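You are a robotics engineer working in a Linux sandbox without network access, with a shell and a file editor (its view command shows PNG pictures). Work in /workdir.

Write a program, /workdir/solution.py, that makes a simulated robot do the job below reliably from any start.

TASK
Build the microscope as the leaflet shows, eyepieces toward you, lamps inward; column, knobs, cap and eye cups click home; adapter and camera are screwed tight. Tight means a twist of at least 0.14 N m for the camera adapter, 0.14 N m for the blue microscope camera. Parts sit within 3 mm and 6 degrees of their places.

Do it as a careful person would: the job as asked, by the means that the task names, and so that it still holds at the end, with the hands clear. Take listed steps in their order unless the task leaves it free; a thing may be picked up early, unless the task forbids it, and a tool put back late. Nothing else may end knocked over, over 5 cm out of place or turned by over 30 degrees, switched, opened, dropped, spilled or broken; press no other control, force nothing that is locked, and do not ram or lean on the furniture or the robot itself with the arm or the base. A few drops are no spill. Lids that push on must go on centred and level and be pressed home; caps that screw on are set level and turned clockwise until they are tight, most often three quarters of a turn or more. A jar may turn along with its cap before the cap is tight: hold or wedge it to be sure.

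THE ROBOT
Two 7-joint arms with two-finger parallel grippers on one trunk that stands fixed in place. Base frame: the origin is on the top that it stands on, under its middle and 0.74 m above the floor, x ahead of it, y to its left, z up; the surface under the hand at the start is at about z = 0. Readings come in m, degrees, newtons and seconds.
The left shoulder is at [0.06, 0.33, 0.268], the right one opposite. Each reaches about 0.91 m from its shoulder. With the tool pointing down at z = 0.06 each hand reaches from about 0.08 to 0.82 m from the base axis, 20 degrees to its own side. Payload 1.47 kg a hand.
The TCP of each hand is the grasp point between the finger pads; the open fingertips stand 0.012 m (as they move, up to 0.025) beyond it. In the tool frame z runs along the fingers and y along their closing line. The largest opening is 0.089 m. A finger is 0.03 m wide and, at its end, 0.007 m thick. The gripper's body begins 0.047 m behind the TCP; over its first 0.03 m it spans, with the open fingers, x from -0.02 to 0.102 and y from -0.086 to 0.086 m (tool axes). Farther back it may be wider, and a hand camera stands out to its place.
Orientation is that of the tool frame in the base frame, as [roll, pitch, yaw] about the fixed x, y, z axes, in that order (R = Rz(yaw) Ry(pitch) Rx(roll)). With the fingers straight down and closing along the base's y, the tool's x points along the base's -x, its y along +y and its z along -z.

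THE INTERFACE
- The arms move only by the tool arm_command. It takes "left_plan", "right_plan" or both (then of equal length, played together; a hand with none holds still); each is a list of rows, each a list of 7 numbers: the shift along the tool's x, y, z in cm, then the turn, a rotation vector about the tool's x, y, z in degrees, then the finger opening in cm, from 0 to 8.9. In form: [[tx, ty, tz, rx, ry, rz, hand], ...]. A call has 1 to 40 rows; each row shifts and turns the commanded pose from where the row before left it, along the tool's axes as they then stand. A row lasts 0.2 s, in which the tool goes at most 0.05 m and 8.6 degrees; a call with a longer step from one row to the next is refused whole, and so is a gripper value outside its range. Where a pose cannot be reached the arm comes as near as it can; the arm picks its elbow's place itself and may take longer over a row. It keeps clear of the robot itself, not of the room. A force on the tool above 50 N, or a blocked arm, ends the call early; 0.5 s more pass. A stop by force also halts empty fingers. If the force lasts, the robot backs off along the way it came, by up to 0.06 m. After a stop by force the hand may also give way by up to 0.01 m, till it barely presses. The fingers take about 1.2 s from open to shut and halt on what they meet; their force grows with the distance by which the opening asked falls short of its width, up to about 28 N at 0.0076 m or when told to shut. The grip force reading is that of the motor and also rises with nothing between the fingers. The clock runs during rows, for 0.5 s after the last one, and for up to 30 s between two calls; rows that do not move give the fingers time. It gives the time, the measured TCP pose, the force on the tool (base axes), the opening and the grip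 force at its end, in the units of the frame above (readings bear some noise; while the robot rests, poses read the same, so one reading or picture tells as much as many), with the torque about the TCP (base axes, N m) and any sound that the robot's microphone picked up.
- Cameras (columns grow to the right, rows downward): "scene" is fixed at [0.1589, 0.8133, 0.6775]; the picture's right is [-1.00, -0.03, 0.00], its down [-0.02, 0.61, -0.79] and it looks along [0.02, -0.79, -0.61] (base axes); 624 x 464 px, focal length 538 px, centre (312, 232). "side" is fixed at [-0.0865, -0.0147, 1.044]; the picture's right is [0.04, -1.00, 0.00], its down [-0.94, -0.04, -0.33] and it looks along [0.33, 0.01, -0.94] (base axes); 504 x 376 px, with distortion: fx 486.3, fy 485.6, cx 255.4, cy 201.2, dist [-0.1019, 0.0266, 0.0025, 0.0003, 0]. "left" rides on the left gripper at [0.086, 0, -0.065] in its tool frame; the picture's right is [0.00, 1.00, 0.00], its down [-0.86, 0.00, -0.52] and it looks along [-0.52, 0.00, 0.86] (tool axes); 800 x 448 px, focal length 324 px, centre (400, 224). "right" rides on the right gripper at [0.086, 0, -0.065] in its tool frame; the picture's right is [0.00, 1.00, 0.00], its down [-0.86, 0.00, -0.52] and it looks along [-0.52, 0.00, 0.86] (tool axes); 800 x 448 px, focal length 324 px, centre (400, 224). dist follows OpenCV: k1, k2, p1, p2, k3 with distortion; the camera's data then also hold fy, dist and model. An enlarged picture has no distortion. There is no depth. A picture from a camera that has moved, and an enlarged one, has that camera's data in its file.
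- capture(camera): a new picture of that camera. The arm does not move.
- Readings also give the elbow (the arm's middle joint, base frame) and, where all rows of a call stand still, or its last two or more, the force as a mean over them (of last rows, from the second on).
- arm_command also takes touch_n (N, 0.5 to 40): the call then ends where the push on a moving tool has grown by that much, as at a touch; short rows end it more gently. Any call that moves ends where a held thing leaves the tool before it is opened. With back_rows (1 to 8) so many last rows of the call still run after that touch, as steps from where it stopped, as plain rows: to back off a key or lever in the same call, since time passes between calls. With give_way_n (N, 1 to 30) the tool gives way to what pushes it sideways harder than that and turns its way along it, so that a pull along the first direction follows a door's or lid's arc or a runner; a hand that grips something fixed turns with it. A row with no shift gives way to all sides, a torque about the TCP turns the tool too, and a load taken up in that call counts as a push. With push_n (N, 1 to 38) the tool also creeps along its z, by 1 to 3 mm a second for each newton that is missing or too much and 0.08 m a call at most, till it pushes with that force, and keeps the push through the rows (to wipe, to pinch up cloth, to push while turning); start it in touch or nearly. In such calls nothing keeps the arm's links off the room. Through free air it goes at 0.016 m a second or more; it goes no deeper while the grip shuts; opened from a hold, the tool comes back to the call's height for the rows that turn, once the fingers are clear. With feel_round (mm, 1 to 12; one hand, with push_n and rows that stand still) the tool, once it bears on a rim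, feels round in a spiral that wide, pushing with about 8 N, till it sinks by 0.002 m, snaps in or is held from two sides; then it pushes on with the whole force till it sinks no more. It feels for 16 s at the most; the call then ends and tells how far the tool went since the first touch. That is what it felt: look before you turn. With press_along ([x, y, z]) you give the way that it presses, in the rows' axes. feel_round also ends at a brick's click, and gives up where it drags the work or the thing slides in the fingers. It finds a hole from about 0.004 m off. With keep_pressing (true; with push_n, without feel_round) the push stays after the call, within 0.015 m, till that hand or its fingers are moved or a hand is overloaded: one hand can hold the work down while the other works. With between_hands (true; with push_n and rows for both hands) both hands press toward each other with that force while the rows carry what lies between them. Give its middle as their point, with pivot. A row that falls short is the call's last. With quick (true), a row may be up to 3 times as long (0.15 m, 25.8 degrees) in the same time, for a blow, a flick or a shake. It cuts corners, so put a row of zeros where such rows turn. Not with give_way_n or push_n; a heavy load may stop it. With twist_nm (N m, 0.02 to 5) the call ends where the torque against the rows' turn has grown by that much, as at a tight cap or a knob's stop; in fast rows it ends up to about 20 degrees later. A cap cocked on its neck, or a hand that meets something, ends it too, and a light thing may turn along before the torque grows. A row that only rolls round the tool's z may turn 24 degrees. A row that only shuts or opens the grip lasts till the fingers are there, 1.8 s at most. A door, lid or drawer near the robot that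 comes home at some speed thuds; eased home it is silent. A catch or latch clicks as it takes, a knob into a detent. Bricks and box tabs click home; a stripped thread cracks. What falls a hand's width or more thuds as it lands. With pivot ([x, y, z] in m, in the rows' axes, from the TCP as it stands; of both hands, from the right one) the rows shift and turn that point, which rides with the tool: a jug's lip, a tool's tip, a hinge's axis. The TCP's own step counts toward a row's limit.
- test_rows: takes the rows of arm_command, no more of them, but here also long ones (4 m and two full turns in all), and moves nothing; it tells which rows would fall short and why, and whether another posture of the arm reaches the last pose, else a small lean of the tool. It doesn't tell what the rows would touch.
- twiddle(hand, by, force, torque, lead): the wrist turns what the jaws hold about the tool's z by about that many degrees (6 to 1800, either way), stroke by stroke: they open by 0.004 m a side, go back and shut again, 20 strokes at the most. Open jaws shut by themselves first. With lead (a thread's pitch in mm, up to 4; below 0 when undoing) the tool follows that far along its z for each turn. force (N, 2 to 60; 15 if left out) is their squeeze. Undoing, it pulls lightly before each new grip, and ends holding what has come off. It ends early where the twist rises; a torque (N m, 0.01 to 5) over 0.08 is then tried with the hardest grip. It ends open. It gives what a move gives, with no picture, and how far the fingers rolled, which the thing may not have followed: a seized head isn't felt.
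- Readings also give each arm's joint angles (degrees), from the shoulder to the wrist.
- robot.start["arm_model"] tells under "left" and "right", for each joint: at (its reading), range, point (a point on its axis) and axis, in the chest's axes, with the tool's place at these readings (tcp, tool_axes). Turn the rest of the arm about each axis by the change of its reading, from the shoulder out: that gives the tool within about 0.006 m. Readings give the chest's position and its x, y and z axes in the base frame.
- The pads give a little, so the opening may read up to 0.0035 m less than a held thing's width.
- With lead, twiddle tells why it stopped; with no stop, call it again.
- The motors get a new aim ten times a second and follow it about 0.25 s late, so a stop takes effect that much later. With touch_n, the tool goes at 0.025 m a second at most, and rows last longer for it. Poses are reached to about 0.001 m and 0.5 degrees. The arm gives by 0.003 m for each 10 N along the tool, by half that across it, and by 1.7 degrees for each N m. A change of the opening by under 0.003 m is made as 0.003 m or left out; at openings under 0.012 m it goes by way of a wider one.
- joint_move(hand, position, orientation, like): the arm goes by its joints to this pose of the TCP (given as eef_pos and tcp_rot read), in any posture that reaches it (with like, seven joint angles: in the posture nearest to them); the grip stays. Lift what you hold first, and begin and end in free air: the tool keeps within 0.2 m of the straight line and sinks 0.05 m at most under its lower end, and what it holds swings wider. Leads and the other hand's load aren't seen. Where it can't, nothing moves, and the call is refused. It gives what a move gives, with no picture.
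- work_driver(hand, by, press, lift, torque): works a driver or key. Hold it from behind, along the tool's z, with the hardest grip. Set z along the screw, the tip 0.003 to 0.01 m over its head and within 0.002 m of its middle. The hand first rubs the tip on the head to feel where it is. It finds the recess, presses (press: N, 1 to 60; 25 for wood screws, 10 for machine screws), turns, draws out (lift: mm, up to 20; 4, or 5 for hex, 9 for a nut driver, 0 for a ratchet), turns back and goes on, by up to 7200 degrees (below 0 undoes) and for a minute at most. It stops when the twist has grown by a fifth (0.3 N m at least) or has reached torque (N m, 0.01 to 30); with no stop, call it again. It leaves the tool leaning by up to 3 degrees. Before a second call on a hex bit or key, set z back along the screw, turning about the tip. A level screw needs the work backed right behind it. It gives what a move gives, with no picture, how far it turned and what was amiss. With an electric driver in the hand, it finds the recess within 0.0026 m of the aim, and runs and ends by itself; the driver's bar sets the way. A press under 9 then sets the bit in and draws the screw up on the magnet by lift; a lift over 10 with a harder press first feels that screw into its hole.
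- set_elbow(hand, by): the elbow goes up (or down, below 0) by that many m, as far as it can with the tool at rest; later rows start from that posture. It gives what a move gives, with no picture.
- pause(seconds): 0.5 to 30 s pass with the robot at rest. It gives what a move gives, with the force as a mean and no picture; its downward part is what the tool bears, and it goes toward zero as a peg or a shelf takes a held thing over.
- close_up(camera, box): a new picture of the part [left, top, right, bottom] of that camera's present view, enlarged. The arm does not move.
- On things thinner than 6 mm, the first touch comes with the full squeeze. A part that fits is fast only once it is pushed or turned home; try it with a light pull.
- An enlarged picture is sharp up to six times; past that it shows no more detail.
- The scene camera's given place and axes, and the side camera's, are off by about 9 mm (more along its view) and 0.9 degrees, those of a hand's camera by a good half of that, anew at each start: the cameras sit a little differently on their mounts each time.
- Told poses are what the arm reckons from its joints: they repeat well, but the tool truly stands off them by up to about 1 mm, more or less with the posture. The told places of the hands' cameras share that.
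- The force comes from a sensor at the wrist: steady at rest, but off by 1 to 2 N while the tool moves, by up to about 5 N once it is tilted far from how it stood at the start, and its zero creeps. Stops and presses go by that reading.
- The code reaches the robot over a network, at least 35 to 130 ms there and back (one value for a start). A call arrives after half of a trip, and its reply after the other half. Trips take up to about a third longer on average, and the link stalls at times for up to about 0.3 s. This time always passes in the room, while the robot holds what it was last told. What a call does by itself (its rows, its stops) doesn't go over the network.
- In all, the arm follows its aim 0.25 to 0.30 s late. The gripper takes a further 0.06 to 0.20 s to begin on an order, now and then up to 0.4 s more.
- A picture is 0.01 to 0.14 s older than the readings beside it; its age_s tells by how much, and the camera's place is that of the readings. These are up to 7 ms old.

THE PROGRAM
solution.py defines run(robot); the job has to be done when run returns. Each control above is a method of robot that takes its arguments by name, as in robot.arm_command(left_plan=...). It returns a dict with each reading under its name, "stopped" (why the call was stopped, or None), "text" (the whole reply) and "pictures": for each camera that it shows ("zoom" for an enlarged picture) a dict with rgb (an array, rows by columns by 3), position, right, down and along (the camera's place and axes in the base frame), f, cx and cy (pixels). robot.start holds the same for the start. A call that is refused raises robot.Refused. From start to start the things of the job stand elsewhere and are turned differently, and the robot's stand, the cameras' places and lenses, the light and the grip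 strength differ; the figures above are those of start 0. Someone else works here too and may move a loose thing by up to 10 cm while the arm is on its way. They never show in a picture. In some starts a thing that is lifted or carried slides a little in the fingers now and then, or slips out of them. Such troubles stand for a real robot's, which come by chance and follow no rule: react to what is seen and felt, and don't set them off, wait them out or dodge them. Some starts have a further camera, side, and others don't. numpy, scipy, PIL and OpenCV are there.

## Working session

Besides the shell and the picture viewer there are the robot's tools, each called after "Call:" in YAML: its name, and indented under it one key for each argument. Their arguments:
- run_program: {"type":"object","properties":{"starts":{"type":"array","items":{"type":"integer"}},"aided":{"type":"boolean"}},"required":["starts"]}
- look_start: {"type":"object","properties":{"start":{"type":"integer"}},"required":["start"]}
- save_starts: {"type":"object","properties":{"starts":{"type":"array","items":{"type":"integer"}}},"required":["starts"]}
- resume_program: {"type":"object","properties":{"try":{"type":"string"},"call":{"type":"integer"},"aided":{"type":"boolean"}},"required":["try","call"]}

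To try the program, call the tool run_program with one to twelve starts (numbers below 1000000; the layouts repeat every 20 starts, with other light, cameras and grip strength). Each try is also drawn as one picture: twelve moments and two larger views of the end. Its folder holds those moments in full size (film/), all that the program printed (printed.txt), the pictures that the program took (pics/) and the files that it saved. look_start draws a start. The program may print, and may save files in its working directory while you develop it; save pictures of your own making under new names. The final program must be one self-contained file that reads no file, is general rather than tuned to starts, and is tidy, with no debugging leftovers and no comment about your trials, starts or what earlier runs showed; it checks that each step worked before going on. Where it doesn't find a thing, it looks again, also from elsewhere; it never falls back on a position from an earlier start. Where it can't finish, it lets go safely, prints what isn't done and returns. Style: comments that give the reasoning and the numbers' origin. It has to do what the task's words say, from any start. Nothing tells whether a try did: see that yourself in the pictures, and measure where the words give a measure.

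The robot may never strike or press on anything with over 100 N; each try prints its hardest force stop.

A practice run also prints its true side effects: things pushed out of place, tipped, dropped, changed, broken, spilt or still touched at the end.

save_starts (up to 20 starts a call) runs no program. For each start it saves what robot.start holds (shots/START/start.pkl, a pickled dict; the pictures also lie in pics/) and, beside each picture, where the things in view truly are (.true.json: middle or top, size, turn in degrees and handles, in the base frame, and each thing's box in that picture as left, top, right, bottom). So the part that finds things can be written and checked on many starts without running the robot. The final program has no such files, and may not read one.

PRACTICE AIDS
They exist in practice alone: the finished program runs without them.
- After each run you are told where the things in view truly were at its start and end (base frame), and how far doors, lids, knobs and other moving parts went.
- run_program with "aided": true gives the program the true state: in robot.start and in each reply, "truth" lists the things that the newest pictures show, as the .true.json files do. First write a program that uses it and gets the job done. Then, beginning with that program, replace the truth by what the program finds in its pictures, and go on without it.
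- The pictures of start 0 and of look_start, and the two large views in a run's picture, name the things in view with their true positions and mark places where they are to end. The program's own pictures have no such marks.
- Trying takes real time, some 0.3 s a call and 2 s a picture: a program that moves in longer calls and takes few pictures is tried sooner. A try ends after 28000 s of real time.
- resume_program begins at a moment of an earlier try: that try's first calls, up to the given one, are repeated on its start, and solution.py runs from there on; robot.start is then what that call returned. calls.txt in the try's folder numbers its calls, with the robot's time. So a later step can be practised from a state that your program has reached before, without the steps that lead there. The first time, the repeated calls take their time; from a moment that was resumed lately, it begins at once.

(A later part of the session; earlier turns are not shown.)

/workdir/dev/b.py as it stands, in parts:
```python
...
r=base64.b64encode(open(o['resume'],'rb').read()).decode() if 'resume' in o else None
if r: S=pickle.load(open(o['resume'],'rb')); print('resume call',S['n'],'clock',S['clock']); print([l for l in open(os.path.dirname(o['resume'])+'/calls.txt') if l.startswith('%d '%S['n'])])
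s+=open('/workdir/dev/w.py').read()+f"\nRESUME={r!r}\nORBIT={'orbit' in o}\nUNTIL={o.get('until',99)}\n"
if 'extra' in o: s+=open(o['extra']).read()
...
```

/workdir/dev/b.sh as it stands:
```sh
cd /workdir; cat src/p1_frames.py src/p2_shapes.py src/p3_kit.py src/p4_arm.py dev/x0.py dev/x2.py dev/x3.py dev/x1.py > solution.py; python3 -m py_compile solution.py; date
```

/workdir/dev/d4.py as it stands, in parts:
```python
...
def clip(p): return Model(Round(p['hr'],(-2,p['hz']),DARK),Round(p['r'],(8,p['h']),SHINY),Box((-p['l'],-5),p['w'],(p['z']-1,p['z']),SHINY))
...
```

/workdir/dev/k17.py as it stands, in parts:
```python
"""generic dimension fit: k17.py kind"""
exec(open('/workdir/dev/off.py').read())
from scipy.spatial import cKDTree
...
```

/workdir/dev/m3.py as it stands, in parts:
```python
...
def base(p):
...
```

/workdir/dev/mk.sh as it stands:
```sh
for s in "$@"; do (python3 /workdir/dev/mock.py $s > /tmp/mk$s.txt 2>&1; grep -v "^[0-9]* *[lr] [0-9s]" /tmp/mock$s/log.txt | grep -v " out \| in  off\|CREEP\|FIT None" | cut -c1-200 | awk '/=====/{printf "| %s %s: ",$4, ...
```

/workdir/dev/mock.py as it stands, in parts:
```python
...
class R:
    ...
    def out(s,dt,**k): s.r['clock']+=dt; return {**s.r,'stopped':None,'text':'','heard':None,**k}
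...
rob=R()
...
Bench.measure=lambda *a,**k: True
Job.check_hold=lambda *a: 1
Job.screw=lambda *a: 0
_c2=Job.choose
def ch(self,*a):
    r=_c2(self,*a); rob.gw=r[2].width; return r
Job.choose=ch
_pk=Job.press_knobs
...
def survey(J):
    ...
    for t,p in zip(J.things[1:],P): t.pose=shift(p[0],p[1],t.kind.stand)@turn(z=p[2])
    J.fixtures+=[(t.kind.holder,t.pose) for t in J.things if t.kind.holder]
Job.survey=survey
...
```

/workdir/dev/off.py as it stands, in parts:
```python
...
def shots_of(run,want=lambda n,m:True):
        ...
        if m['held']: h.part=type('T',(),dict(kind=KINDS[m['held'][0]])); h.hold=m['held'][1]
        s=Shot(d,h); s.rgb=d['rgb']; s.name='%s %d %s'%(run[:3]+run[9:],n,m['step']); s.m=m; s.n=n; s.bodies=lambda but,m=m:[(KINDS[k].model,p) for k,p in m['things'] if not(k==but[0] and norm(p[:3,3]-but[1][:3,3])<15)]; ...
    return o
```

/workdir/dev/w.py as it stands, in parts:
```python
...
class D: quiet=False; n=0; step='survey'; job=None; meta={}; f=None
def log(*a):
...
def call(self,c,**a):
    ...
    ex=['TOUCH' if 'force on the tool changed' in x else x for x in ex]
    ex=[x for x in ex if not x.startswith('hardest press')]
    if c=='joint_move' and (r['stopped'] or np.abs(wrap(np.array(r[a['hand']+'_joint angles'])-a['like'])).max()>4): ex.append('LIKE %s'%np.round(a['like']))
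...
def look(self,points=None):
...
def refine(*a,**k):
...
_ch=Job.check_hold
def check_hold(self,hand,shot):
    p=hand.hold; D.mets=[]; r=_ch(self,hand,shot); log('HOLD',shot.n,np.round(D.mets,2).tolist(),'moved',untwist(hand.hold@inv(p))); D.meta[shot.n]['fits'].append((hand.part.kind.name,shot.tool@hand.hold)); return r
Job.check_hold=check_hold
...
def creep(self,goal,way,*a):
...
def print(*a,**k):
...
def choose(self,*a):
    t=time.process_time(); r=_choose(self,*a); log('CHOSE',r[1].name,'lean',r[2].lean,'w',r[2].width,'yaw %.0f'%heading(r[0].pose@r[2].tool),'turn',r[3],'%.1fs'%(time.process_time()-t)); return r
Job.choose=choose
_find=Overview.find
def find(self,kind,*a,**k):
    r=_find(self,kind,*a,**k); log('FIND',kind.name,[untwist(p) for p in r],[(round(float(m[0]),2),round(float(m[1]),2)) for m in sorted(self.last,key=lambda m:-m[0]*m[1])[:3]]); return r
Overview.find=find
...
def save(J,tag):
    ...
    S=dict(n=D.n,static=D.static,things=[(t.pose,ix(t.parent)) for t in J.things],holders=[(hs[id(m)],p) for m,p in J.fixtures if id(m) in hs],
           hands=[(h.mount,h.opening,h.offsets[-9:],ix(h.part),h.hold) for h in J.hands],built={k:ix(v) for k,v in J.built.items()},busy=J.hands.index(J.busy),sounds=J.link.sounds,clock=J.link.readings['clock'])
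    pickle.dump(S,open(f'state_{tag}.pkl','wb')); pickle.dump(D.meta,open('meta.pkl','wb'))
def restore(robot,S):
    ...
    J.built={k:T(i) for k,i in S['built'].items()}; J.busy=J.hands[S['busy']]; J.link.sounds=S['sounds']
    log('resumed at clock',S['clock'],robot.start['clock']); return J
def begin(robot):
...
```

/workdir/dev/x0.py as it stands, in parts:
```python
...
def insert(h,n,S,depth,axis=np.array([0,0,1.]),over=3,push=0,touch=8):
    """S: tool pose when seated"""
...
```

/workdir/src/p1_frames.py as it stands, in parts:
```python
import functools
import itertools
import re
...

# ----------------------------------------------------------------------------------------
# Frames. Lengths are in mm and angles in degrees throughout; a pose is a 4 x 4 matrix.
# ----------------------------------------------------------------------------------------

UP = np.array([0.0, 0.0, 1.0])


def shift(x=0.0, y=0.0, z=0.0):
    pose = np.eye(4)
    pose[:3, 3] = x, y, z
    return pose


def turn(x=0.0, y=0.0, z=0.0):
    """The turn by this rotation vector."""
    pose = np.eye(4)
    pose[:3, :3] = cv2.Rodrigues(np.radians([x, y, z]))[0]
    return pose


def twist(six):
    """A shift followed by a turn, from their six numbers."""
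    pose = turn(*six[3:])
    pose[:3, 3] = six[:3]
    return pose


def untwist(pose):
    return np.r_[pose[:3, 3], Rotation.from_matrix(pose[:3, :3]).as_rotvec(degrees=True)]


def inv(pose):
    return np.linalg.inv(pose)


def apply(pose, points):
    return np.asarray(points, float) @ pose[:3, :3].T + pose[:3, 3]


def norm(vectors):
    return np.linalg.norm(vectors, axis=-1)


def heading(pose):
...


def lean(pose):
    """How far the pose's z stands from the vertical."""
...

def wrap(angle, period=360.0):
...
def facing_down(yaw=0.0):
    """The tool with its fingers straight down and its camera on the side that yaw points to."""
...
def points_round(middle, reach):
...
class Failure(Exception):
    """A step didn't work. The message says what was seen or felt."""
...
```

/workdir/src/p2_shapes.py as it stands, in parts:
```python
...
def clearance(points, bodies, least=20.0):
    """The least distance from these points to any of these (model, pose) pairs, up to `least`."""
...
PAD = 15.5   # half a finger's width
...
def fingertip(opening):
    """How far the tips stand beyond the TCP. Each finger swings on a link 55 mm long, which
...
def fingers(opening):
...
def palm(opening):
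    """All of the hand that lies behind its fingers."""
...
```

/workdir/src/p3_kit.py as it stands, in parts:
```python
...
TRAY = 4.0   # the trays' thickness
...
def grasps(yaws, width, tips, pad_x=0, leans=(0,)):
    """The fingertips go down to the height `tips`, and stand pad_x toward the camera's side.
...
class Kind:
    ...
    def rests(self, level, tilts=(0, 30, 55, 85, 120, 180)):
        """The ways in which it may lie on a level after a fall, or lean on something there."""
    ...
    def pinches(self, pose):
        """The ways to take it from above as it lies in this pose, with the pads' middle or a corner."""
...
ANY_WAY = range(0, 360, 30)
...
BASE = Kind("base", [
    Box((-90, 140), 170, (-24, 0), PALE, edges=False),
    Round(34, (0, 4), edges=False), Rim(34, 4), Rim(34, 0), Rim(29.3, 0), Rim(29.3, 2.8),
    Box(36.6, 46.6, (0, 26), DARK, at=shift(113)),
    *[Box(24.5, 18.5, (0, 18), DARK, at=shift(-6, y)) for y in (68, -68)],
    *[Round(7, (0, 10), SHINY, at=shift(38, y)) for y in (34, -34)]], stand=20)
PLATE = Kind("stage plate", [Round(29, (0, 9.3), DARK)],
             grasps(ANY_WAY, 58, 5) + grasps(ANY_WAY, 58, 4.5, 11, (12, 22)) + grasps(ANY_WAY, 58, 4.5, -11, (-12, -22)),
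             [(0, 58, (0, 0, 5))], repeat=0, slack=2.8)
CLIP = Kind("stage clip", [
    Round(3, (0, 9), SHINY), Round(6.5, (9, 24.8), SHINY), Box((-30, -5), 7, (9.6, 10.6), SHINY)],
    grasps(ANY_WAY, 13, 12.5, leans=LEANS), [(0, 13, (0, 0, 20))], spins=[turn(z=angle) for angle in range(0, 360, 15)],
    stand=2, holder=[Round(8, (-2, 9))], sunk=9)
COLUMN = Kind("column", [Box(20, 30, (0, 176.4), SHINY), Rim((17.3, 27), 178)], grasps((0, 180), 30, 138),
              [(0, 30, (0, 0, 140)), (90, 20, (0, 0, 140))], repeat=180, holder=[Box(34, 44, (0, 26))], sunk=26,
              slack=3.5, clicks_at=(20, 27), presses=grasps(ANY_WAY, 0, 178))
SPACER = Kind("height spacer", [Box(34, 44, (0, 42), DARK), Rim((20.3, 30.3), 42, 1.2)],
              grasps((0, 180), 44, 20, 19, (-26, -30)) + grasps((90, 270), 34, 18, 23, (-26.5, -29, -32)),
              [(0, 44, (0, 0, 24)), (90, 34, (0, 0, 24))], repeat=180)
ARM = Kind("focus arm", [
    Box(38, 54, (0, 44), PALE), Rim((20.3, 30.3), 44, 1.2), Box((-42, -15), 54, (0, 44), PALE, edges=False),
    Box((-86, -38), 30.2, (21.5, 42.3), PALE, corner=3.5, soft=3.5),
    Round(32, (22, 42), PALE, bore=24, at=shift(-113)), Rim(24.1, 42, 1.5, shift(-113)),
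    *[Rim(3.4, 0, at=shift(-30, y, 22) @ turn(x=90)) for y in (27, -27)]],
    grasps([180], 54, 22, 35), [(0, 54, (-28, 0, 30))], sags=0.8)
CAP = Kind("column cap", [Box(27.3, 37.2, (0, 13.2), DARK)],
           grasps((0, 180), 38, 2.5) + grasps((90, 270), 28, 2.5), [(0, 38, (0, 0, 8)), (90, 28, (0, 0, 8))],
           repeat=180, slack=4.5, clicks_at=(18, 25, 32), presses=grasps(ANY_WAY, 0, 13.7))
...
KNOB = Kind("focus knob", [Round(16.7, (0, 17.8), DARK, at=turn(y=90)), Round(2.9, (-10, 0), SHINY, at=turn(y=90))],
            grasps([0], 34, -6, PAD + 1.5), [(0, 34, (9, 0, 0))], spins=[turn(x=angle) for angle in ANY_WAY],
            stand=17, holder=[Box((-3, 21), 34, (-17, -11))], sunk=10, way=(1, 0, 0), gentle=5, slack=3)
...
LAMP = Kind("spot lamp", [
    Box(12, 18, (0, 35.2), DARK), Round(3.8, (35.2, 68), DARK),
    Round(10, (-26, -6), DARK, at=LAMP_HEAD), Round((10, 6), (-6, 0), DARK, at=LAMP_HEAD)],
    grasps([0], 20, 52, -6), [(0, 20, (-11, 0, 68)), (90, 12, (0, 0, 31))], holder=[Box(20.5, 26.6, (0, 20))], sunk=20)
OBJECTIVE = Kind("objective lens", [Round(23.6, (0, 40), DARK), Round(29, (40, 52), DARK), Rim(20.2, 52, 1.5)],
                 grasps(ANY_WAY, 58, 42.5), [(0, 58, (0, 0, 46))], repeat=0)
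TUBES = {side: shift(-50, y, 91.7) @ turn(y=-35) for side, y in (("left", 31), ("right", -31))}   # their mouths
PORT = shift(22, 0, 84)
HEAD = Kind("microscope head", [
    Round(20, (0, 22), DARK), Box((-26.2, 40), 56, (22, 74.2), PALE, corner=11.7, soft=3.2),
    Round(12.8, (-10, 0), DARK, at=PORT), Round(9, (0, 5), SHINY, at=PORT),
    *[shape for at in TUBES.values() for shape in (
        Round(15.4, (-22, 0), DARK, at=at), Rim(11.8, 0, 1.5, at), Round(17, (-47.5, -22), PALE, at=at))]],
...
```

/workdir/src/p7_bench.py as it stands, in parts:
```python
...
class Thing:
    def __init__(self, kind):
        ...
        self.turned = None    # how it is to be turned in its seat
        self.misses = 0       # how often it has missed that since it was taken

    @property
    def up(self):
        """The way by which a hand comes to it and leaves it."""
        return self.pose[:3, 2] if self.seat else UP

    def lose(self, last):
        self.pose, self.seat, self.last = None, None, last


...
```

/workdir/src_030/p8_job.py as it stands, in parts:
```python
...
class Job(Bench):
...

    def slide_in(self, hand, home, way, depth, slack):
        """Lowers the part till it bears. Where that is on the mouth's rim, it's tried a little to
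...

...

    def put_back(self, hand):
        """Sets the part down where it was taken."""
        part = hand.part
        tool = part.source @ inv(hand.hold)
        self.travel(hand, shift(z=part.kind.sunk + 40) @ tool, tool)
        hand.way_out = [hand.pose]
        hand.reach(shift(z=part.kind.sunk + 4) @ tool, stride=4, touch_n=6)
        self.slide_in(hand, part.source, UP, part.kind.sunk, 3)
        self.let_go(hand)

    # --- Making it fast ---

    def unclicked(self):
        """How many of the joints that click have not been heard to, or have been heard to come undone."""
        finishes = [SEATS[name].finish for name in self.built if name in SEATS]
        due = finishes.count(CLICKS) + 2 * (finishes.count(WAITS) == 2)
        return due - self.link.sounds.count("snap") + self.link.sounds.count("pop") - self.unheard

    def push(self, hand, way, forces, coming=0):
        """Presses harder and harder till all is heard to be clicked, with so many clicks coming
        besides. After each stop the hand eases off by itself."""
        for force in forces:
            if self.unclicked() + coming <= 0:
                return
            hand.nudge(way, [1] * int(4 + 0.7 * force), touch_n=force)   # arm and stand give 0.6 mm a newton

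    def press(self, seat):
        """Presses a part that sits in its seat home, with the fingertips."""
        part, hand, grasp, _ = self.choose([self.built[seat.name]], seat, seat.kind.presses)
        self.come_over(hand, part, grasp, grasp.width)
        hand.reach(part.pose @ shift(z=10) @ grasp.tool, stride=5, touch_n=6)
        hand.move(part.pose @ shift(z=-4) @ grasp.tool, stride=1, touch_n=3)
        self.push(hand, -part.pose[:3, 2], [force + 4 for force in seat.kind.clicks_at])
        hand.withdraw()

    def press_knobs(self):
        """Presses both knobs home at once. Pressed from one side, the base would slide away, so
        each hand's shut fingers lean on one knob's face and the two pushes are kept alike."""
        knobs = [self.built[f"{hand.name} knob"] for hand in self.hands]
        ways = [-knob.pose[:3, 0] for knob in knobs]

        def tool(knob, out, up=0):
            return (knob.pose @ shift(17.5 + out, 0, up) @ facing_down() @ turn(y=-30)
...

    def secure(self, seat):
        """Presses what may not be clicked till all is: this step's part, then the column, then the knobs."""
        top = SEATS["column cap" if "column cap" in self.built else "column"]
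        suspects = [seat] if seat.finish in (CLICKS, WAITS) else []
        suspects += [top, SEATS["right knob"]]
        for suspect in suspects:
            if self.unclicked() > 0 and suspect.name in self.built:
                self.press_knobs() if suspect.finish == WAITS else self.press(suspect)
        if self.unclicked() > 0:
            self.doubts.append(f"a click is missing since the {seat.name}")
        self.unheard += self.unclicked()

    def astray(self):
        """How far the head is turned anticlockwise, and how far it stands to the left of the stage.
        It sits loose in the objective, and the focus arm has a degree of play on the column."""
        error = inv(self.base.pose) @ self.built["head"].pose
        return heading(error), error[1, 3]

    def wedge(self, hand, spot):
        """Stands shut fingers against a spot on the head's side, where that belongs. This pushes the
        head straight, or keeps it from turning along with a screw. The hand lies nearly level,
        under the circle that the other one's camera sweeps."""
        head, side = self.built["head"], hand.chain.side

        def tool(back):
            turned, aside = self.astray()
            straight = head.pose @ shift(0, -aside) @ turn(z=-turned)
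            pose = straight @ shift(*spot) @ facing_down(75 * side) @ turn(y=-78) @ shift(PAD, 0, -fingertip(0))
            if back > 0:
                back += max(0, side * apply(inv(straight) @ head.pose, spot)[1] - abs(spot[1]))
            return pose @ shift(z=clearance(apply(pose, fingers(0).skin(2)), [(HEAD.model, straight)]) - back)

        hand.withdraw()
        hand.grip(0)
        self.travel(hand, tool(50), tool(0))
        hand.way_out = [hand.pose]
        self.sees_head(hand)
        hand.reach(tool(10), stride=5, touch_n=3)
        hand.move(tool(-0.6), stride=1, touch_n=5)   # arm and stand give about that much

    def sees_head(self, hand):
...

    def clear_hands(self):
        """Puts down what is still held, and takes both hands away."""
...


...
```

```bash
cd /workdir; python3 - <<'EOF'
old=open('src/p8_job.py').read()
def keep(a,b): return old[old.index(a):old.index(b)]
new='''

# ----------------------------------------------------------------------------------------
# The job.
# ----------------------------------------------------------------------------------------

RESTS, CLICKS, SCREWS, WAITS = range(4)   # how a part is made fast; a knob waits for its fellow


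class Seat:
    """Where a part belongs: `at` in the frame of what it's `on`. It goes in by `depth`."""

    def __init__(self, name, kind, on, at, depth, finish=RESTS):
        self.name, self.kind, self.on, self.at, self.depth, self.finish = name, kind, on, at, depth, finish
        # The optics hang far out in front of the column, and a few newtons more unclick it.
        self.steadied = kind in (OBJECTIVE, HEAD, ADAPTER, CAMERA, EYEPIECE, CUP)


SIDES = (("left", 1), ("right", -1))
STEPS = [
    Seat("stage plate", PLATE, "base", shift(), 4),
    *[Seat(f"{side} clip", CLIP, "base", shift(38, 34 * y, 1) @ turn(z=35 * y), 9) for side, y in SIDES[::-1]],
    Seat("column", COLUMN, "base", shift(113), 26, CLICKS),
    Seat("spacer", SPACER, "column", shift(z=26), 152),
    Seat("focus arm", ARM, "column", shift(z=68), 110),
    *[Seat(f"{side} knob", KNOB, "focus arm", shift(-30, 27.5 * y, 22) @ turn(z=90 * y), 9.5, WAITS)
      for side, y in SIDES],
    Seat("column cap", CAP, "column", shift(z=170), 8, CLICKS),
    *[Seat(f"{side} lamp", LAMP, "base", shift(-6, 68 * y) @ turn(z=90 * y), 18) for side, y in SIDES],
    Seat("objective", OBJECTIVE, "focus arm", shift(-113, 0, 2), 40),
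    Seat("head", HEAD, "objective", shift(z=30), 22),
    Seat("camera adapter", ADAPTER, "head", PORT, 6, SCREWS),
    Seat("camera", CAMERA, "camera adapter", shift(z=26), 6, SCREWS),
    *[Seat(f"{side} eyepiece", EYEPIECE, "head", TUBES[side] @ shift(z=-21), 21) for side, _ in SIDES],
    *[Seat(f"{side} eye cup", CUP, f"{side} eyepiece", shift(z=42), 7, CLICKS) for side, _ in SIDES],
]
SEATS = {seat.name: seat for seat in STEPS}

# Spots on the head's sides: pushed on a flank it swings with the focus arm, on a tube's cheek it turns.
FLANKS = {side: (0, 27.8 * y, 48) for side, y in SIDES}
CHEEKS = {side: apply(TUBES[side], (0, 15.4 * y, -7)) for side, y in SIDES}

SPARE = 14     # the fingers open this much wider than what they take
TIGHT = 0.2    # N m: the task's 0.14, and three times the noise of the torque reading
TRIES = 8
NO_ROOM = 50   # the cost of a grasp that would hit something
GONE = "isn't to be seen in its place"


@functools.lru_cache
def hand_points(width):
    """Points on the fingers, open and shut on this width, and on the rest of the hand."""
    return np.vstack([fingers(width + SPARE).skin(5), fingers(width).skin(5)]), palm(width + SPARE).skin(10)


def column_grasp(hand):
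    """The tool in the column's frame: from the hand's own side and nearly level, between the focus
    arm and the cap, with the camera underneath and out of the other hand's way."""
    side = hand.chain.side
    return shift(0, -5 * side, 143) @ facing_down(90 * side) @ turn(y=-75) @ shift(z=-fingertip(20))


class Job(Bench):
    def __init__(self, robot):
        super().__init__(robot)
        self.built = {"base": self.base}
        self.busy = self.hands[0]   # the other hand is parked, or steadies the column
        self.barred = []            # hands and grasps that led nowhere in this step
        self.doubts = []            # what couldn't be made sure of
        self.unheard = 0            # clicks that were given up on

    def home(self, seat):
        """The pose of a seat, as its parent was last seen."""
        return self.built[seat.on].pose @ seat.at

    def seated(self, seat):
        return self.home(seat) @ turn(y=-seat.kind.sags)

    def square_up(self):
        """Notes each built part as its seat holds it. That tells its depth and its tilt better than
        a picture does, and leaves it 2 mm of play at most."""
        for seat in STEPS[:len(self.built) - 1]:
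            part, kind = self.built[seat.name], seat.kind
            error, middle = inv(self.seated(seat)) @ part.pose, kind.model.middle
            aside = np.clip(apply(error, middle) - middle, -2, 2) * (1 - kind.way)
            yaw = wrap(heading(error), kind.repeat) if kind.repeat else 0
            self.place(part, self.seated(seat) @ shift(*(middle + aside)) @ turn(z=yaw) @ shift(*-middle))

    # --- Choosing a grasp ---

    def crowding(self, part, pose, grasp, up, beside=()):
        """The cost of how little room a grasp has, with the part in this pose and a little way up."""
        tool, (tips, back) = pose @ grasp.tool, hand_points(grasp.width)
        tips, back = apply(tool, tips), apply(tool, back)
        room = min(back[:, 2].min() - TRAY, clearance(back, [(part.kind.model, pose)]))
        if room < 0 or tips[:, 2].min() < TRAY + 0.5:
            return NO_ROOM
        for rise in (0, 40):
            room = min(room, clearance(np.vstack([tips, back]) + rise * up, [*self.bodies(part), *beside]))
        return max(0, (10 - room) / 3) ** 2 + NO_ROOM * (room < 0)

    def choose(self, parts, grasps, ends, outward, seat=None):
        """Which of these parts to take, with which hand and grasp, and to which of these poses,
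        which are come to from outward: the choice with most room at both ends, the easiest
        postures and the least change of hands."""
        known, options, best = {}, [], (NO_ROOM,)
        steadied = seat and seat.steadied
        beside = [(model, self.built["column"].pose @ column_grasp(hand))
                  for hand in self.hands for model in (fingers(20), palm(20))] if steadied else []

        def once(label, tool, work, *arguments):
            key = label, *np.round(tool[:3].ravel(), 1)
            if key not in known:
                known[key] = work(*arguments)
            return known[key]

        def posture(hand, tool, approach):
            return once((hand, *approach), tool, hand.chain.posture, [shift(*approach) @ tool, tool])

        for part, grasp, end in itertools.product(parts, grasps, ends):
            first, last = part.pose @ grasp.tool, end @ grasp.tool
            slant = sum((max(0, 135 - lean(tool)) / 15) ** 2 for tool in (first, last))
            cost = grasp.cost + slant + 0.3 * (wrap(heading(first) - heading(last)) / 180) ** 2
            options.append((cost, part, grasp, end, first, last))

        for cost, part, grasp, end, first, last in sorted(options, key=lambda option: option[0]):
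            if cost < best[0]:
                cost += once("first", first, self.crowding, part, part.pose, grasp, part.up)
            if cost < best[0]:
                cost += once("last", last, self.crowding, part, end, grasp, outward / norm(outward), beside)
            for hand in self.hands if cost < best[0] else ():
                taking = posture(hand, first, 100 * part.up)
                setting = taking and posture(hand, last, outward)
                if setting:
                    across = max(0, -hand.chain.side * first[1, 3]) / 120   # the other arm may be in the way
                    total = (cost + taking[0] + setting[0] + across ** 2 + 0.5 * (hand is not self.busy)
                             + 3 * bool(steadied and hand.steadying)
                             + 10 * self.barred.count((hand, grasp.tool.tobytes())))
                    if seat and seat.finish == SCREWS:   # the first stroke should be a long one
                        total += 8 * (1 - hand.chain.stroke(setting[1][-1]) / 350) ** 2
                    if total < best[0]:
                        best = total, part, hand, grasp, end
        if best[0] >= NO_ROOM:
            raise Failure("there's no room to take it or to set it in")
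        return best[1:]

    # --- Taking a part ---

    def sees(self, part, shots):
        """Measures a part that the hand is coming to. Unless it stands flat it may lean a little."""
        if part.fallen:
            spread = (3, 3, 2, 5, 5, 5)
        else:
            spread = (3, 3, 0.7, *[0.7 if part.kind.holder or part.seat else 0.05] * 2, 4)
        return self.measure(part, shots, shift(*part.pose[:3, 3]), spread)

    def come_over(self, hand, part, grasp, opening, steadied=False):
        """Brings the hand over a part and looks at it. Gives the shot, if the part is still there."""
        other, self.busy = self.other(hand), hand
        hand.withdraw()
        if steadied:
            self.steady(other)
        elif not (other.steadying and self.on_own_side(hand, part.pose)):
            self.park(other)
        hand.grip(opening)
        self.travel(hand, shift(*(70 * part.up)) @ part.pose @ grasp.tool, part.pose @ grasp.tool)
        hand.way_out = [hand.pose]
        shot = hand.look(apply(part.pose, part.kind.model.skin(10)))
        return shot if self.sees(part, [shot]) else None

    def on_own_side(self, hand, pose):
        return hand.chain.side * (pose[1, 3] - self.base.pose[1, 3]) > 100

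    def pick(self, hand, part, grasp):
        """Grasps a part and lifts it free. It's looked at from above and again between the fingers,
        since someone may have moved it meanwhile."""
        far = self.come_over(hand, part, grasp, grasp.width + SPARE)
        if far:
            tool = part.pose @ grasp.tool
            stopped = hand.move(shift(*(55 * part.up)) @ tool, tool, stride=5, touch_n=6)
            near = hand.look(apply(part.pose, part.kind.model.skin(10)))
        if not (far and self.sees(part, [near]) and self.sees(part, [far, near])):
            part.lose(part.pose)
            raise Failure("it isn't where it was seen")
        self.barred.append((hand, grasp.tool.tobytes()))
        if stopped:
            raise Failure("the hand met something on its way down")
        if norm((inv(hand.pose) @ part.pose @ grasp.tool)[:3, 3]) > 1.2:
            hand.reach(part.pose @ grasp.tool, stride=2)

        hand.grip(part.kind.squeezed)
        if not -5 < hand.width - grasp.width < 3:
            width = hand.width
            hand.grip(grasp.width + SPARE)
            part.lose(part.pose)
            raise Failure(f"the fingers closed to {width:.0f} mm instead of {grasp.width:.0f}")
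        # The pads centre it and square it, but leave it as it is along their faces.
        hand.hold = twist(untwist(inv(hand.pose) @ part.pose @ grasp.tool) * (1, 0, 1, 0, 1, 0)) @ inv(grasp.tool)
        if part.seat:
            way, length = part.pose[:3, :3] @ part.kind.way, part.seat.depth
        else:
            way, length = UP, part.kind.sunk
            if not part.fallen:
                part.laid = part.source = part.pose
        hand.part, hand.slipped = part, False
        if hand.nudge(way, [4] * (int(length / 4) + 2), touch_n=25):
            self.let_go(hand)
            raise Failure("it doesn't come away")
        hand.way_out = []

    def take(self, seat):
        """Takes a part for this seat, once it's found, stands upright and has room round it."""
        kind = seat.kind
        parts = [thing for thing in self.things if thing.kind is kind and thing.parent is None]
        for part in parts:
            if part.pose is None:
                self.find_again(part)
            for _ in range(2):
                if part.fallen:
                    self.set_up(part)
            if not (part.seat or kind.holder) and self.least_crowding(part, part.pose) > 8:   # 1.5 mm of room
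                self.shove(part)
        parts = [part for part in parts if part.seat is seat] or parts   # one that sits wrong is in the way
        home = self.home(seat) @ shift(*kind.way)   # it may drop the last millimetre
        outward = home[:3, :3] @ (kind.way * (seat.depth + 20) + 70 * UP)
        part, hand, grasp, end = self.choose(parts, kind.grasps, [home @ spin for spin in kind.turns], outward, seat)
        part.turned, part.chances = inv(home) @ end, 2
        self.pick(hand, part, grasp)

    def set_up(self, part):
        """Stands a fallen part up where it was laid out. One that is upside down is laid on its side first."""
        kind = part.kind
        places = [part.laid]
        if lean(part.pose) > 135:
            under = shift(*apply(part.pose, kind.model.middle)[:2])
            places = [under @ turn(z=yaw) @ kind.rests(TRAY, [90])[0] for yaw in range(0, 360, 45)]
        ends = [place @ spin for place in places for spin in kind.spins]
        _, hand, grasp, part.source = self.choose([part], kind.pinches(part.pose), ends, (kind.sunk + 40) * UP)
        part.chances = 0
        self.pick(hand, part, grasp)
        self.put_back(hand)

    def least_crowding(self, part, pose):
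        return min(self.crowding(part, pose, grasp, UP) for grasp in part.kind.grasps)

    def shove(self, part):
        """Drags a part that is hemmed in to where there's room, with shut fingertips on its top."""
        skin, others = apply(part.pose, part.kind.model.skin(5)), self.bodies(part)
        gap = min(1, clearance(skin, others) - 0.5)

        def cost(way):
            if min(clearance(skin + share * way, others) for share in np.linspace(0.2, 1, 5)) < gap:
                return np.inf
            end = shift(*way) @ part.pose   # where it was laid out there is tray under it
            return self.least_crowding(part, end) + (norm(way) + norm(end[:3, 3] - part.laid[:3, 3])) / 40

        way = min((length * turn(z=yaw)[:3, 0] for length in (15, 30, 45, 60) for yaw in ANY_WAY), key=cost)
        presses = grasps(ANY_WAY, 0, skin[:, 2].max() - part.pose[2, 3])
        _, hand, grasp, _ = self.choose([part], presses, [shift(*way) @ part.pose], 70 * UP)
        if not self.come_over(hand, part, grasp, 0):
            part.lose(part.pose)
            raise Failure("it isn't where it was seen")
        self.touch_down(hand, part, grasp)
        hand.way_out = [shift(*(way + 70 * UP)) @ hand.pose]
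        hand.move(shift(*way) @ hand.pose, stride=3, push_n=5)
        part.pose = shift(*way) @ part.pose
        hand.withdraw()

    def touch_down(self, hand, part, grasp):
        hand.reach(part.pose @ shift(z=10) @ grasp.tool, stride=5, touch_n=6)
        hand.move(part.pose @ shift(z=-4) @ grasp.tool, stride=1, touch_n=3)

    def check_hold(self, hand, shot=None):
        """Measures how the part lies between the pads, where it can only slide and swing.
        Gives the share of its edges that were met."""
        model = hand.part.kind.model
        shot = shot or hand.look(apply(hand.pose @ hand.hold, model.skin(10)))
        best, met = refine(model, shot.tool @ hand.hold, [shot], shot.tool, (0.4, 0.3, 0.4, 0.2, 0.5, 0.2),
                           reaches=(2, 1, 0.5, 0.5))
        for swung, slid in itertools.product((0, 10, -10), (0, 4, 8, 12)):
            if met > 0.85:
                break
            guess = shift(z=-slid) @ shot.tool @ turn(y=swung) @ hand.hold
            found, found_met = refine(model, guess, [shot], shot.tool, (2, 0.3, 3, 0.3, 6, 0.3))
            if found_met > met + 0.1:
                best, met = found, found_met
        hand.hold = inv(shot.tool) @ best
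        return met

    def let_go(self, hand, seat=None):
        """Opens the fingers and backs away from what they held."""
        part, hand.part = hand.part, None
        part.pose, part.seat = hand.pose @ hand.hold, seat or part.seat
        hand.grip(hand.width + SPARE - 2 + (3 if part.kind.squeezed else 0))
        hand.way_out = [shift(*(part.up * max(70, part.seat.depth if part.seat else 0))) @ hand.pose]

    # --- Setting it in ---

    def steady(self, hand):
        """Takes hold of the column and draws it back by some 4 N, which bears half of the optics' weight."""
        if hand.steadying:
            return
        other, column = self.other(hand), self.built["column"]
        other.withdraw()
        if self.on_own_side(hand, other.pose):
            self.park(other)
        hand.withdraw()
        hand.grip(40)
        tool = column.pose @ column_grasp(hand)
        self.travel(hand, tool @ shift(z=-55), tool)
        hand.way_out = [hand.pose]
        shot = hand.look(points_round(apply(column.pose, (0, 0, 143)), 35))
        seen, met = refine(COLUMN.model, column.pose, [shot], column.pose, (2, *[0.1] * 5), self.bodies(column))
        hand.reach((seen if met > SURE else column.pose) @ shift(1) @ column_grasp(hand), stride=5, touch_n=4)
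        idle, back = hand.force, column.pose[:3, 0]
        hand.grip(0)
        hand.steadying = True
        if abs(hand.width - 20) > 4:
            hand.withdraw()
            raise Failure("the fingers missed the column")
        for _ in range(4):
            missing = 4 - (idle - hand.force) @ back
            if abs(missing) > 1:
                hand.nudge(back, [np.clip(missing / 4, -1, 1)])

    def sees_parent(self, seat, shots):
        """Measures what the seat is on."""
        parent = self.built[seat.on]
        mouth = self.home(seat) @ shift(*(seat.kind.way * seat.depth))
        return self.measure(parent, shots, shift(*mouth[:3, 3]), (3, 3, 0.7, 0.1, 0.1, 1))

    def put(self, hand, seat):
        """Carries the part to its seat, sets it in, makes it fast and lets go of it."""
        part, kind = hand.part, seat.kind

        def tool(out, up=0):
            return self.home(seat) @ part.turned @ shift(*(kind.way * out + up * UP)) @ inv(hand.hold)

        def about_mouth():
            return apply(self.home(seat), points_round(kind.way * seat.depth, 40))

        self.steady(self.other(hand)) if seat.steadied else self.park(self.other(hand))
        # The steep view from far tells where the seat is, and the slanted one from near how high.
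        above = tool(seat.depth + 20, 70)
        self.travel(hand, self.viewpoint(hand, self.built[seat.on], above, about_mouth().mean(0)), above, tool(0))
        shots = [hand.look(about_mouth())]
        if not self.sees_parent(seat, shots):
            self.find_stand()
            raise Failure(f"the {seat.on} isn't where it was")
        hand.reach(tool(seat.depth + 20, 65))
        hand.way_out = [hand.pose]
        hand.reach(tool(seat.depth + 20, 40), tool(seat.depth + 18), stride=5, touch_n=6)
        shots.append(hand.look([*about_mouth(), *apply(hand.pose @ hand.hold, kind.model.skin(10))]))
        self.sees_parent(seat, shots)
        self.check_hold(hand, shots[-1])
        hand.reach(tool(seat.depth + 11), stride=3, touch_n=5)
        hand.way_out.insert(0, hand.pose)
        if kind.squeezed:   # rubber settles between the pads, so it's measured once more
            self.check_hold(hand)
        way = self.home(seat)[:3, :3] @ kind.way
        hand.creep(tool(seat.depth + 2), way)

        if seat.finish == SCREWS:
            self.screw(hand, way)
        else:
            self.slide_in(hand, self.home(seat), way, seat.depth, kind.slack)
        if seat.finish == CLICKS and not kind.squeezed:   # a soft part would slide up between the pads
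            self.push(hand, -way, kind.clicks_at, 1)
        self.let_go(hand, seat)
        part.parent, self.built[seat.name] = self.built[seat.on], part
        self.square_up()
        hand.withdraw()

'''+keep('    def slide_in(','    def put_back(')+'''    def put_back(self, hand):
        """Sets the part down on the tray, or in its holder there."""
        part, sunk = hand.part, hand.part.kind.sunk

        def tool(up):
            return shift(z=up) @ part.source @ inv(hand.hold)

        if not self.on_own_side(hand, part.source):
            self.park(self.other(hand))
        self.travel(hand, tool(sunk + 40), tool(0))
        hand.way_out = [hand.pose]
        self.check_hold(hand)
        hand.move(tool(sunk + 11), stride=4, touch_n=6)
        hand.creep(tool(sunk + 2), UP)
        with contextlib.suppress(Failure):   # wherever it has come to bear, it's looked at before it's taken again
            self.slide_in(hand, part.source, UP, sunk, 3)
        self.let_go(hand)
        part.pose, part.seat = part.source, None
        hand.withdraw()

    # --- Making it fast ---

'''+keep('    def unclicked(','    def push(')+'''    def push(self, hand, way, forces, coming=0):
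        """Presses harder and harder till something clicks, unless all is clicked already, with
        so many clicks coming besides. After each stop the hand eases off by itself."""
        snaps = self.link.sounds.count("snap")
        for force in forces:
            if self.unclicked() + coming > 0 and self.link.sounds.count("snap") == snaps:
                hand.nudge(way, [1] * int(4 + 0.7 * force), touch_n=force)   # arm and stand give 0.6 mm a newton

    def press(self, seat):
        """Presses a part that sits in its seat home, with the fingertips."""
        part = self.built[seat.name]
        _, hand, grasp, _ = self.choose([part], seat.kind.presses, [part.pose], 70 * part.up, seat)
        if not self.come_over(hand, part, grasp, grasp.width, seat.steadied):
            self.find_stand()
            self.look_for_stray(seat)
            raise Failure(f"the {seat.name} {GONE}")
        self.touch_down(hand, part, grasp)
        # A tube stands off the head's axis, so a push along it would turn the head; this one aims inward.
        inward = self.base.pose[:3, 1] * apply(inv(self.base.pose), part.pose[:3, 3])[1] / -300
        self.push(hand, inward - part.up, [force + 4 for force in seat.kind.clicks_at])
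        hand.withdraw()
        self.square_up()

'''+keep('    def press_knobs(','    def secure(')+'''    def secure(self, seat):
        """Presses what may not be clicked till all is. That is this step's part, unless something
        was last heard to come undone: that is most likely the column."""
        top = SEATS["column cap" if "column cap" in self.built else "column"]
        own = [seat] if seat.finish in (CLICKS, WAITS) else []
        for suspect in own * (self.link.sounds[-1:] != ["pop"]) + [top, *own, top, SEATS["right knob"]]:
            if self.unclicked() > 0 and suspect.name in self.built:
                self.press_knobs() if suspect.finish == WAITS else self.press(suspect)
        if self.unclicked() > 0:
            self.doubts.append(f"a click is missing since the {seat.name}")
        self.unheard += self.unclicked()

    def screw(self, hand, way):
        """Sets the part on its thread and turns it, stroke by stroke, till it's tight. The least
        offset from the thread's axis would rock the stand, so the part finds the thread by itself,
        between loosened fingers, and the wrist gives way while it turns."""
        def roll(step, count, **options):
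            return hand.send([(0, 0, 0, 0, 0, step)] * int(count), **options)

        def take_hold():
            hand.grip(0)
            if hand.width < width - 5:
                hand.part.lose(hand.pose)
                hand.part = None
                hand.grip(width + SPARE)
                raise Failure("it's gone from its thread")

        width = hand.width
        hand.grip(width + 4)
        hand.nudge(-way, [1] * 4)
        idle, height = hand.reading("moment") @ way, hand.pose[2, 3]
        take_hold()
        turned, caught = 0, False
        for _ in range(12):
            if hand.chain.stroke(hand.joints) < 70:
                if not caught and not hand.nudge(way, [0.5] * 12, touch_n=2):
                    raise Failure("it doesn't catch its thread")
                caught = True
                back, pose = 90 * int((hand.chain.stroke(-hand.joints) - 10) / 90), hand.pose
                hand.grip(1.3 * width + 8)   # clear of a square's corners
                roll(-22.5, back / 22.5)
                hand.reach(shift(z=height - turned / 360 - pose[2, 3]) @ pose @ turn(z=-back))   # 1 mm a turn
                take_hold()
            ahead = hand.chain.stroke(hand.joints)
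            # Running down takes about 0.04 N m; then the twist rises by 0.015 N m a degree.
            stopped = roll(4, (ahead - 40) / 4, push_n=2, give_way_n=1.5, twist_nm=0.08)
            turned += ahead - hand.chain.stroke(hand.joints)
            for _ in range(12 if stopped else 0):
                roll(1, 2, push_n=8)   # the head is loose in the objective, and only this push holds it
                if hand.reading("moment") @ way - idle > TIGHT:
                    if turned > 250:
                        return
                    roll(-6, turned / 6 + 5)
                    raise Failure("it jams at the start of its thread")
        self.doubts.append(f"the {hand.part.kind.name} doesn't get tight")

    # --- Checking, and trying again ---

    def misfit(self, seat, shots):
        """What these shots show to be wrong with a part in its seat. The limits are the task's
        3 mm and 6 degrees, less what a measurement may be off."""
        part = self.built[seat.name]
        pose = part.pose
        self.sees_parent(seat, shots)
        part.pose = pose
        if not self.measure(part, shots, pose, (1, 1, 1, 0.7, 0.7, 3)):
            return GONE
        error = inv(self.seated(seat)) @ part.pose
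        off = norm(apply(error, seat.kind.model.middle) - seat.kind.model.middle)
        if seat.kind in (CLIP, LAMP) and abs(heading(error)) > 3.5:
            return f"is turned by {heading(error):.0f} degrees"
        if off > (2.6 if seat.finish == RESTS else 5) or lean(error) > 4:
            return f"sits {off:.1f} mm and {lean(error):.0f} degrees off"
        return None

    def confirm(self, hand, seat):
        """Looks at the part now that the fingers are off it, and from the side too if it seems wrong."""
        part, start = self.built[seat.name], hand.pose
        around = apply(part.pose, points_round(part.kind.model.middle, part.kind.model.radius + 12))
        shots = [hand.look(around)]
        wrong = self.misfit(seat, shots)
        for aside in (50, -50) if wrong else ():
            pose = start @ shift(0, aside, -25)
            if hand.chain.posture([start, pose]) and self.room_at(hand, pose) > 15:
                hand.reach(pose)
                return self.misfit(seat, shots + [hand.look(around)])
        return wrong

    def look_for_stray(self, seat):
        """If the last part that was built is found lying about, its step begins anew."""
        part, stray = self.built[seat.name], Thing(seat.kind)
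        if seat is STEPS[len(self.built) - 2] and self.look_round(stray, part.pose):
            del self.built[seat.name]
            part.pose, part.seat, part.parent = stray.pose, None, None
            raise Failure("it has fallen out of its place")

    def astray(self):
        """How far the head is turned anticlockwise, and how far it stands to the left of the stage.
        It sits loose in the objective, and the focus arm has a degree of play on the column."""
        error = inv(self.base.pose) @ self.built["head"].pose
        return heading(error), error[1, 3]

    def look_at_head(self):
        """Measures the head against the base, in one picture from in front and above."""
        hand, head = self.busy, self.built["head"]
        poses = {yaw: self.base.pose @ shift(-10, 0, 340) @ facing_down(180 + yaw) for yaw in (0, 30, -30, 60, -60)}
        yaw = min(poses, key=lambda yaw: (hand.chain.posture([poses[yaw]]) or [np.inf])[0] + abs(yaw) / 30)
        self.travel(hand, poses[yaw])
        shots = [hand.look([*apply(head.pose, HEAD.model.skin(20)), *apply(self.base.pose, points_round(UP, 80))])]
        self.measure(self.base, shots, self.base.pose, (1, 1, 0.3, 0.01, 0.01, 0.3))
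        if not self.measure(head, shots, head.pose, (1.5, 1.5, 0.7, 0.1, 0.1, 3)):
            self.find_stand()

    def nudge_head(self, hand, spot, beyond):
        """Pushes with shut fingers on a spot on the head's side, till that is so far beyond where it belongs."""
        head, side, (turned, aside) = self.built["head"], hand.chain.side, self.astray()
        straight = head.pose @ shift(0, -aside) @ turn(z=-turned)
        tool = straight @ shift(*spot) @ facing_down(75 * side) @ turn(y=-78) @ shift(PAD, 0, -fingertip(0))
        tool = tool @ shift(z=clearance(apply(tool, fingers(0).skin(2)), [(HEAD.model, straight)]))
        sticks_out = max(0, side * apply(inv(straight) @ head.pose, spot)[1] - abs(spot[1]))
        self.busy = hand
        self.steady(self.other(hand))
        hand.grip(0)
        self.travel(hand, tool @ shift(z=-50 - sticks_out), tool)
        hand.way_out = [hand.pose]
        hand.reach(tool @ shift(z=-8 - sticks_out), stride=5, touch_n=3)
        hand.move(tool @ shift(z=beyond), stride=1, touch_n=8)
        hand.withdraw()

    def straighten_head(self):
        """Screwing, and pushing into the tubes, may have turned the head or swung it aside.
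        A push that falls short is made deeper the next time: the stand gives, too."""
        pushed = []
        for _ in range(6):
            self.look_at_head()
            turned, aside = self.astray()
            if abs(turned) > 3:
                hand, spots = self.hands[int(turned > 0)], CHEEKS
            elif abs(aside) > 2.2:
                hand, spots = self.hands[int(aside < 0)], FLANKS
            else:
                return
            pushed.append((hand, spots is CHEEKS))
            self.nudge_head(hand, spots[hand.name], pushed.count(pushed[-1]) * (1.5 if spots is CHEEKS else 0.7))
        self.doubts.append("the head may not stand straight")

    def find_stand(self):
        """Finds the base again, and with it all that is built on it."""
        self.fixtures.append(UNSEEN)
        try:
            shots = self.sweep(spots_round(self.base.pose), points_round(apply(self.base.pose, (20, 0, 60)), 130))
        finally:
            self.fixtures.pop()
        if shots and not self.measure(self.base, shots, self.base.pose, (3, 3, 0.5, 0.01, 0.01, 2)):
            for pose in Overview(shots).find(BASE, []):
                self.place(self.base, pose)
        self.square_up()
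        if "head" in self.built:
            self.measure(self.built["head"], shots, self.built["head"].pose, (2, 2, 1, 0.1, 0.1, 5))

    def recover(self, hand):
        """Brings a hand into free air and sees whether it still has its part. A part that keeps
        missing its seat is put back, to be taken in another way."""
        part, pose, slipped = hand.part, hand.pose, hand.slipped
        hand.slipped = False
        try:
            hand.withdraw()
            if part:
                hand.rest()
                # The fingers don't shut on rubber, so there only a look tells.
                if hand.width < 3 or part.kind.squeezed and self.check_hold(hand) < 0.5:
                    part.lose(pose)
                    hand.part = None
                    return
                part.chances -= not slipped
                if part.chances <= 0:
                    self.put_back(hand)
        except Failure as failure:
            print(f"While backing out: {failure}.")

    def do(self, seat):
        """One step of the leaflet, tried again where it goes wrong."""
        self.barred.clear()
        retakes = 2
        for _ in range(TRIES):
            try:
                if seat.name not in self.built:
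                    if not self.busy.part:
                        self.take(seat)
                    self.put(self.busy, seat)
                    wrong = self.confirm(self.busy, seat)
                    if wrong == GONE:
                        self.look_for_stray(seat)
                    elif wrong and seat.finish in (RESTS, WAITS) and retakes and self.unclicked() <= 0:
                        retakes -= 1
                        self.built.pop(seat.name).parent = None
                        raise Failure(f"it {wrong}")
                    if wrong and seat.finish in (RESTS, SCREWS):   # of the others the click tells
                        self.doubts.append(f"the {seat.name} {wrong}")
                    self.square_up()
                self.secure(seat)
                if seat.name in ("head", "camera", STEPS[-1].name):
                    self.straighten_head()
                if seat is STEPS[-1]:
                    self.other(self.busy).withdraw()
                self.secure(seat)
                return
            except DeadEnd:
                raise
            except Failure as failure:
                print(f"The {seat.name}: {failure}.")
                for hand in (self.busy, self.other(self.busy)):
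                    self.recover(hand)
        raise Failure(f"the {seat.name} couldn't be fitted in {TRIES} tries")

'''+old[old.index('    def clear_hands('):]
open('src/p8_job.py','w').write(new)

def sub(f, a, b, n=1):
    s=open(f).read(); assert s.count(a)==n,(f,a,s.count(a)); open(f,'w').write(s.replace(a,b))
sub('src/p1_frames.py','import functools\n','import contextlib\nimport functools\n')
p7='src/p7_bench.py'; p8='src/p8_job.py'
sub(p7,"        self.misses = 0       # how often it has missed that since it was taken\n","        self.chances = 0      # how often it may yet miss that, before it's put back\n")
sub(p7,'''    def lose(self, last):''','''    @property
    def fallen(self):
        return not self.seat and (lean(self.pose) > 10 or abs(self.pose[2, 3] - self.kind.stand) > 10)

    def lose(self, last):''')
sub(p8,'''        hand.part, hand.slipped = part, False
        if hand.nudge(way, [4] * (int(length / 4) + 2), touch_n=25):
            self.let_go(hand)
''','''        seat, part.pose, part.seat, hand.part, hand.slipped = part.seat, None, None, part, False
        if hand.nudge(way, [4] * (int(length / 4) + 2), touch_n=25):
            self.let_go(hand, seat)
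''')
sub(p8,'hand.pose @ hand.hold, seat or part.seat','hand.pose @ hand.hold, seat')
sub(p8,'part.pose, part.seat = part.source, None','part.pose = part.source')

w='dev/w.py'
sub(w,'''def check_hold(self,hand,shot):
    p=hand.hold; D.mets=[]; r=_ch(self,hand,shot);''','''def check_hold(self,hand,shot=None):
    shot=shot or hand.look(apply(hand.pose@hand.hold,hand.part.kind.model.skin(10)))
    p=hand.hold; D.mets=[]; r=_ch(self,hand,shot);''')
sub(w,"""'lean',r[2].lean,'w',r[2].width,'yaw %.0f'%heading(r[0].pose@r[2].tool),'turn',r[3],""","""'lean','%.0f/%.0f'%(180-lean(r[0].pose@r[2].tool),180-lean(r[3]@r[2].tool)),'w',r[2].width,'yaw %.0f'%heading(r[0].pose@r[2].tool),'to','%.0f'%heading(r[3]@r[2].tool),""")
sub(w,'''_find=Overview.find
''','''_ma=Overview.matches
def matches(self,*a):
    self.last=list(_ma(self,*a)); return self.last
Overview.matches=matches
_lh=Job.look_at_head
def look_at_head(self):
    _lh(self); log('HEAD %.1f %.1f'%self.astray())
Job.look_at_head=look_at_head
_find=Overview.find
''')
sub(w,"[(round(float(m[0]),2),round(float(m[1]),2)) for m in sorted(self.last,key=lambda m:-m[0]*m[1])[:3]]","[(round(float(m[0]),2),round(float(m[1]),2),round(lean(m[2]))) for m in sorted(self.last,key=lambda m:-m[0]*min(m[1],.8))[:4]]")
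sub(w,"clock=J.link.readings['clock'])","clock=J.link.readings['clock'],\n           more=[(h.white,h.steadying,h.way_out) for h in J.hands],laid=[t.laid for t in J.things])")
sub(w,"    log('resumed at","""    for h,m in zip(J.hands,S.get('more',[(np.log(np.array([190.,190,180])),False,[])]*2)): h.white,h.steadying,h.way_out=m
    for t,p in zip(J.things,S.get('laid',[t.pose for t in J.things])): t.laid=p
    J.square_up()
    log('resumed at""")
sub(w,"ex=[x for x in ex if not x.startswith('hardest press')]","ex=[x for x in ex if not x.startswith(('hardest press','stops so far'))]")
m='dev/mock.py'
sub(m,"Job.check_hold=lambda *a: 1","Job.check_hold=lambda *a: 1\nrefine=lambda m,p,*a,**k:(p,1)\n_st=Job.steady\ndef sty(self,h):\n    g=getattr(rob,'gw',0); rob.gw=20; _st(self,h); rob.gw=g\nJob.steady=sty")
sub(m,"    J.fixtures+=[(t.kind.holder","    for t in J.things: t.laid=t.pose\n    if st==2: J.things[4].laid=shift(199,250,4)\n    J.fixtures+=[(t.kind.holder")
sub('dev/mk.sh','printf "%s L%s y%s %s ",$3,$5,$9,$12','printf "%s L%s y%s>%s %s ",$3,$5,$9,$11,$12')
sub('dev/off.py',"s=Shot(d,h); s.rgb","s=Shot(d,h); s.white=s.brightest(); s.rgb")
EOF
python3 dev/b.py && timeout 550 bash dev/mk.sh 0 2
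```

```text
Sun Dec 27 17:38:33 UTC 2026
done ['snap', 'snap', 'snap', 'snap', 'snap', 'snap'] []
1126.6999999999985 459
| stage plate: left L22/22 y-150>-150 4.3s | right clip: left L24/24 y30>-5 8.3s | left clip: left L24/24 y-0>35 4.2s | column real: left L0/0 y0>0 0.1s | spacer real: left L29/29 y-90>-90 0.4s | focus arm: left L0/0 y180>180 0.1s | left knob: left L0/1 y-90>90 0.2s | right knob: left L0/1 y90>-90 0.1s | column cap: left L0/0 y97>90 0.4s | left lamp: right L0/0 y90>90 0.2s | right lamp: right L0/0 y90>-90 0.1s | objective real: right L0/1 y30>-0 0.6s | head real: right L0/1 y0>0 0.1s 300 HEAD 0.0 0.0
| camera adapter: right L0/1 y180>-150 1.7s | camera real: right L0/1 y90>180 0.6s 336 HEAD 0.0 0.0
| left eyepiece: left L0/36 y180>180 2.1s | right eyepiece: left L0/36 y-90>-90 1.0s | left eye: right L24/19 y-0>-27 9.5s | right eye: right L24/12 y-0>-0 6.2s 454 HEAD 0.0 0.0
459 PRINT done ['snap', 'snap', 'snap', 'snap', 'snap', 'snap'] []
459 PRINT 1126.6999999999985 459

done ['snap', 'snap', 'snap', 'snap', 'snap', 'snap'] []
1163.7999999999981 471
| stage plate: right L0/0 y-30>-30 0.9s left L22/22 y-30>-30 3.9s | right clip: left L24/24 y30>-5 8.1s | left clip: left L24/24 y-0>35 4.3s | column real: left L0/0 y0>0 0.1s | spacer real: left L29/29 y-93>-90 0.4s | focus arm: left L0/0 y180>180 0.2s | left knob: left L0/1 y-90>90 0.2s | right knob: left L0/1 y90>-90 0.1s | column cap: left L0/0 y14>0 0.4s | left lamp: right L0/0 y90>90 0.2s | right lamp: right L0/0 y90>-90 0.1s | objective real: right L0/1 y0>0 0.4s | head real: right L0/1 y0>0 0.1s 310 HEAD 0.0 0.0
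| camera adapter: right L0/1 y180>-150 1.5s | camera real: right L0/1 y-92>180 0.7s 347 HEAD 0.0 0.0
| left eyepiece: left L0/36 y0>0 2.3s | right eyepiece: left L0/36 y0>0 1.1s | left eye: right L16/31 y-0>-56 10.7s | right eye: right L24/12 y-0>-0 4.9s 466 HEAD 0.0 0.0
471 PRINT done ['snap', 'snap', 'snap', 'snap', 'snap', 'snap'] []
471 PRINT 1163.7999999999981 471
```

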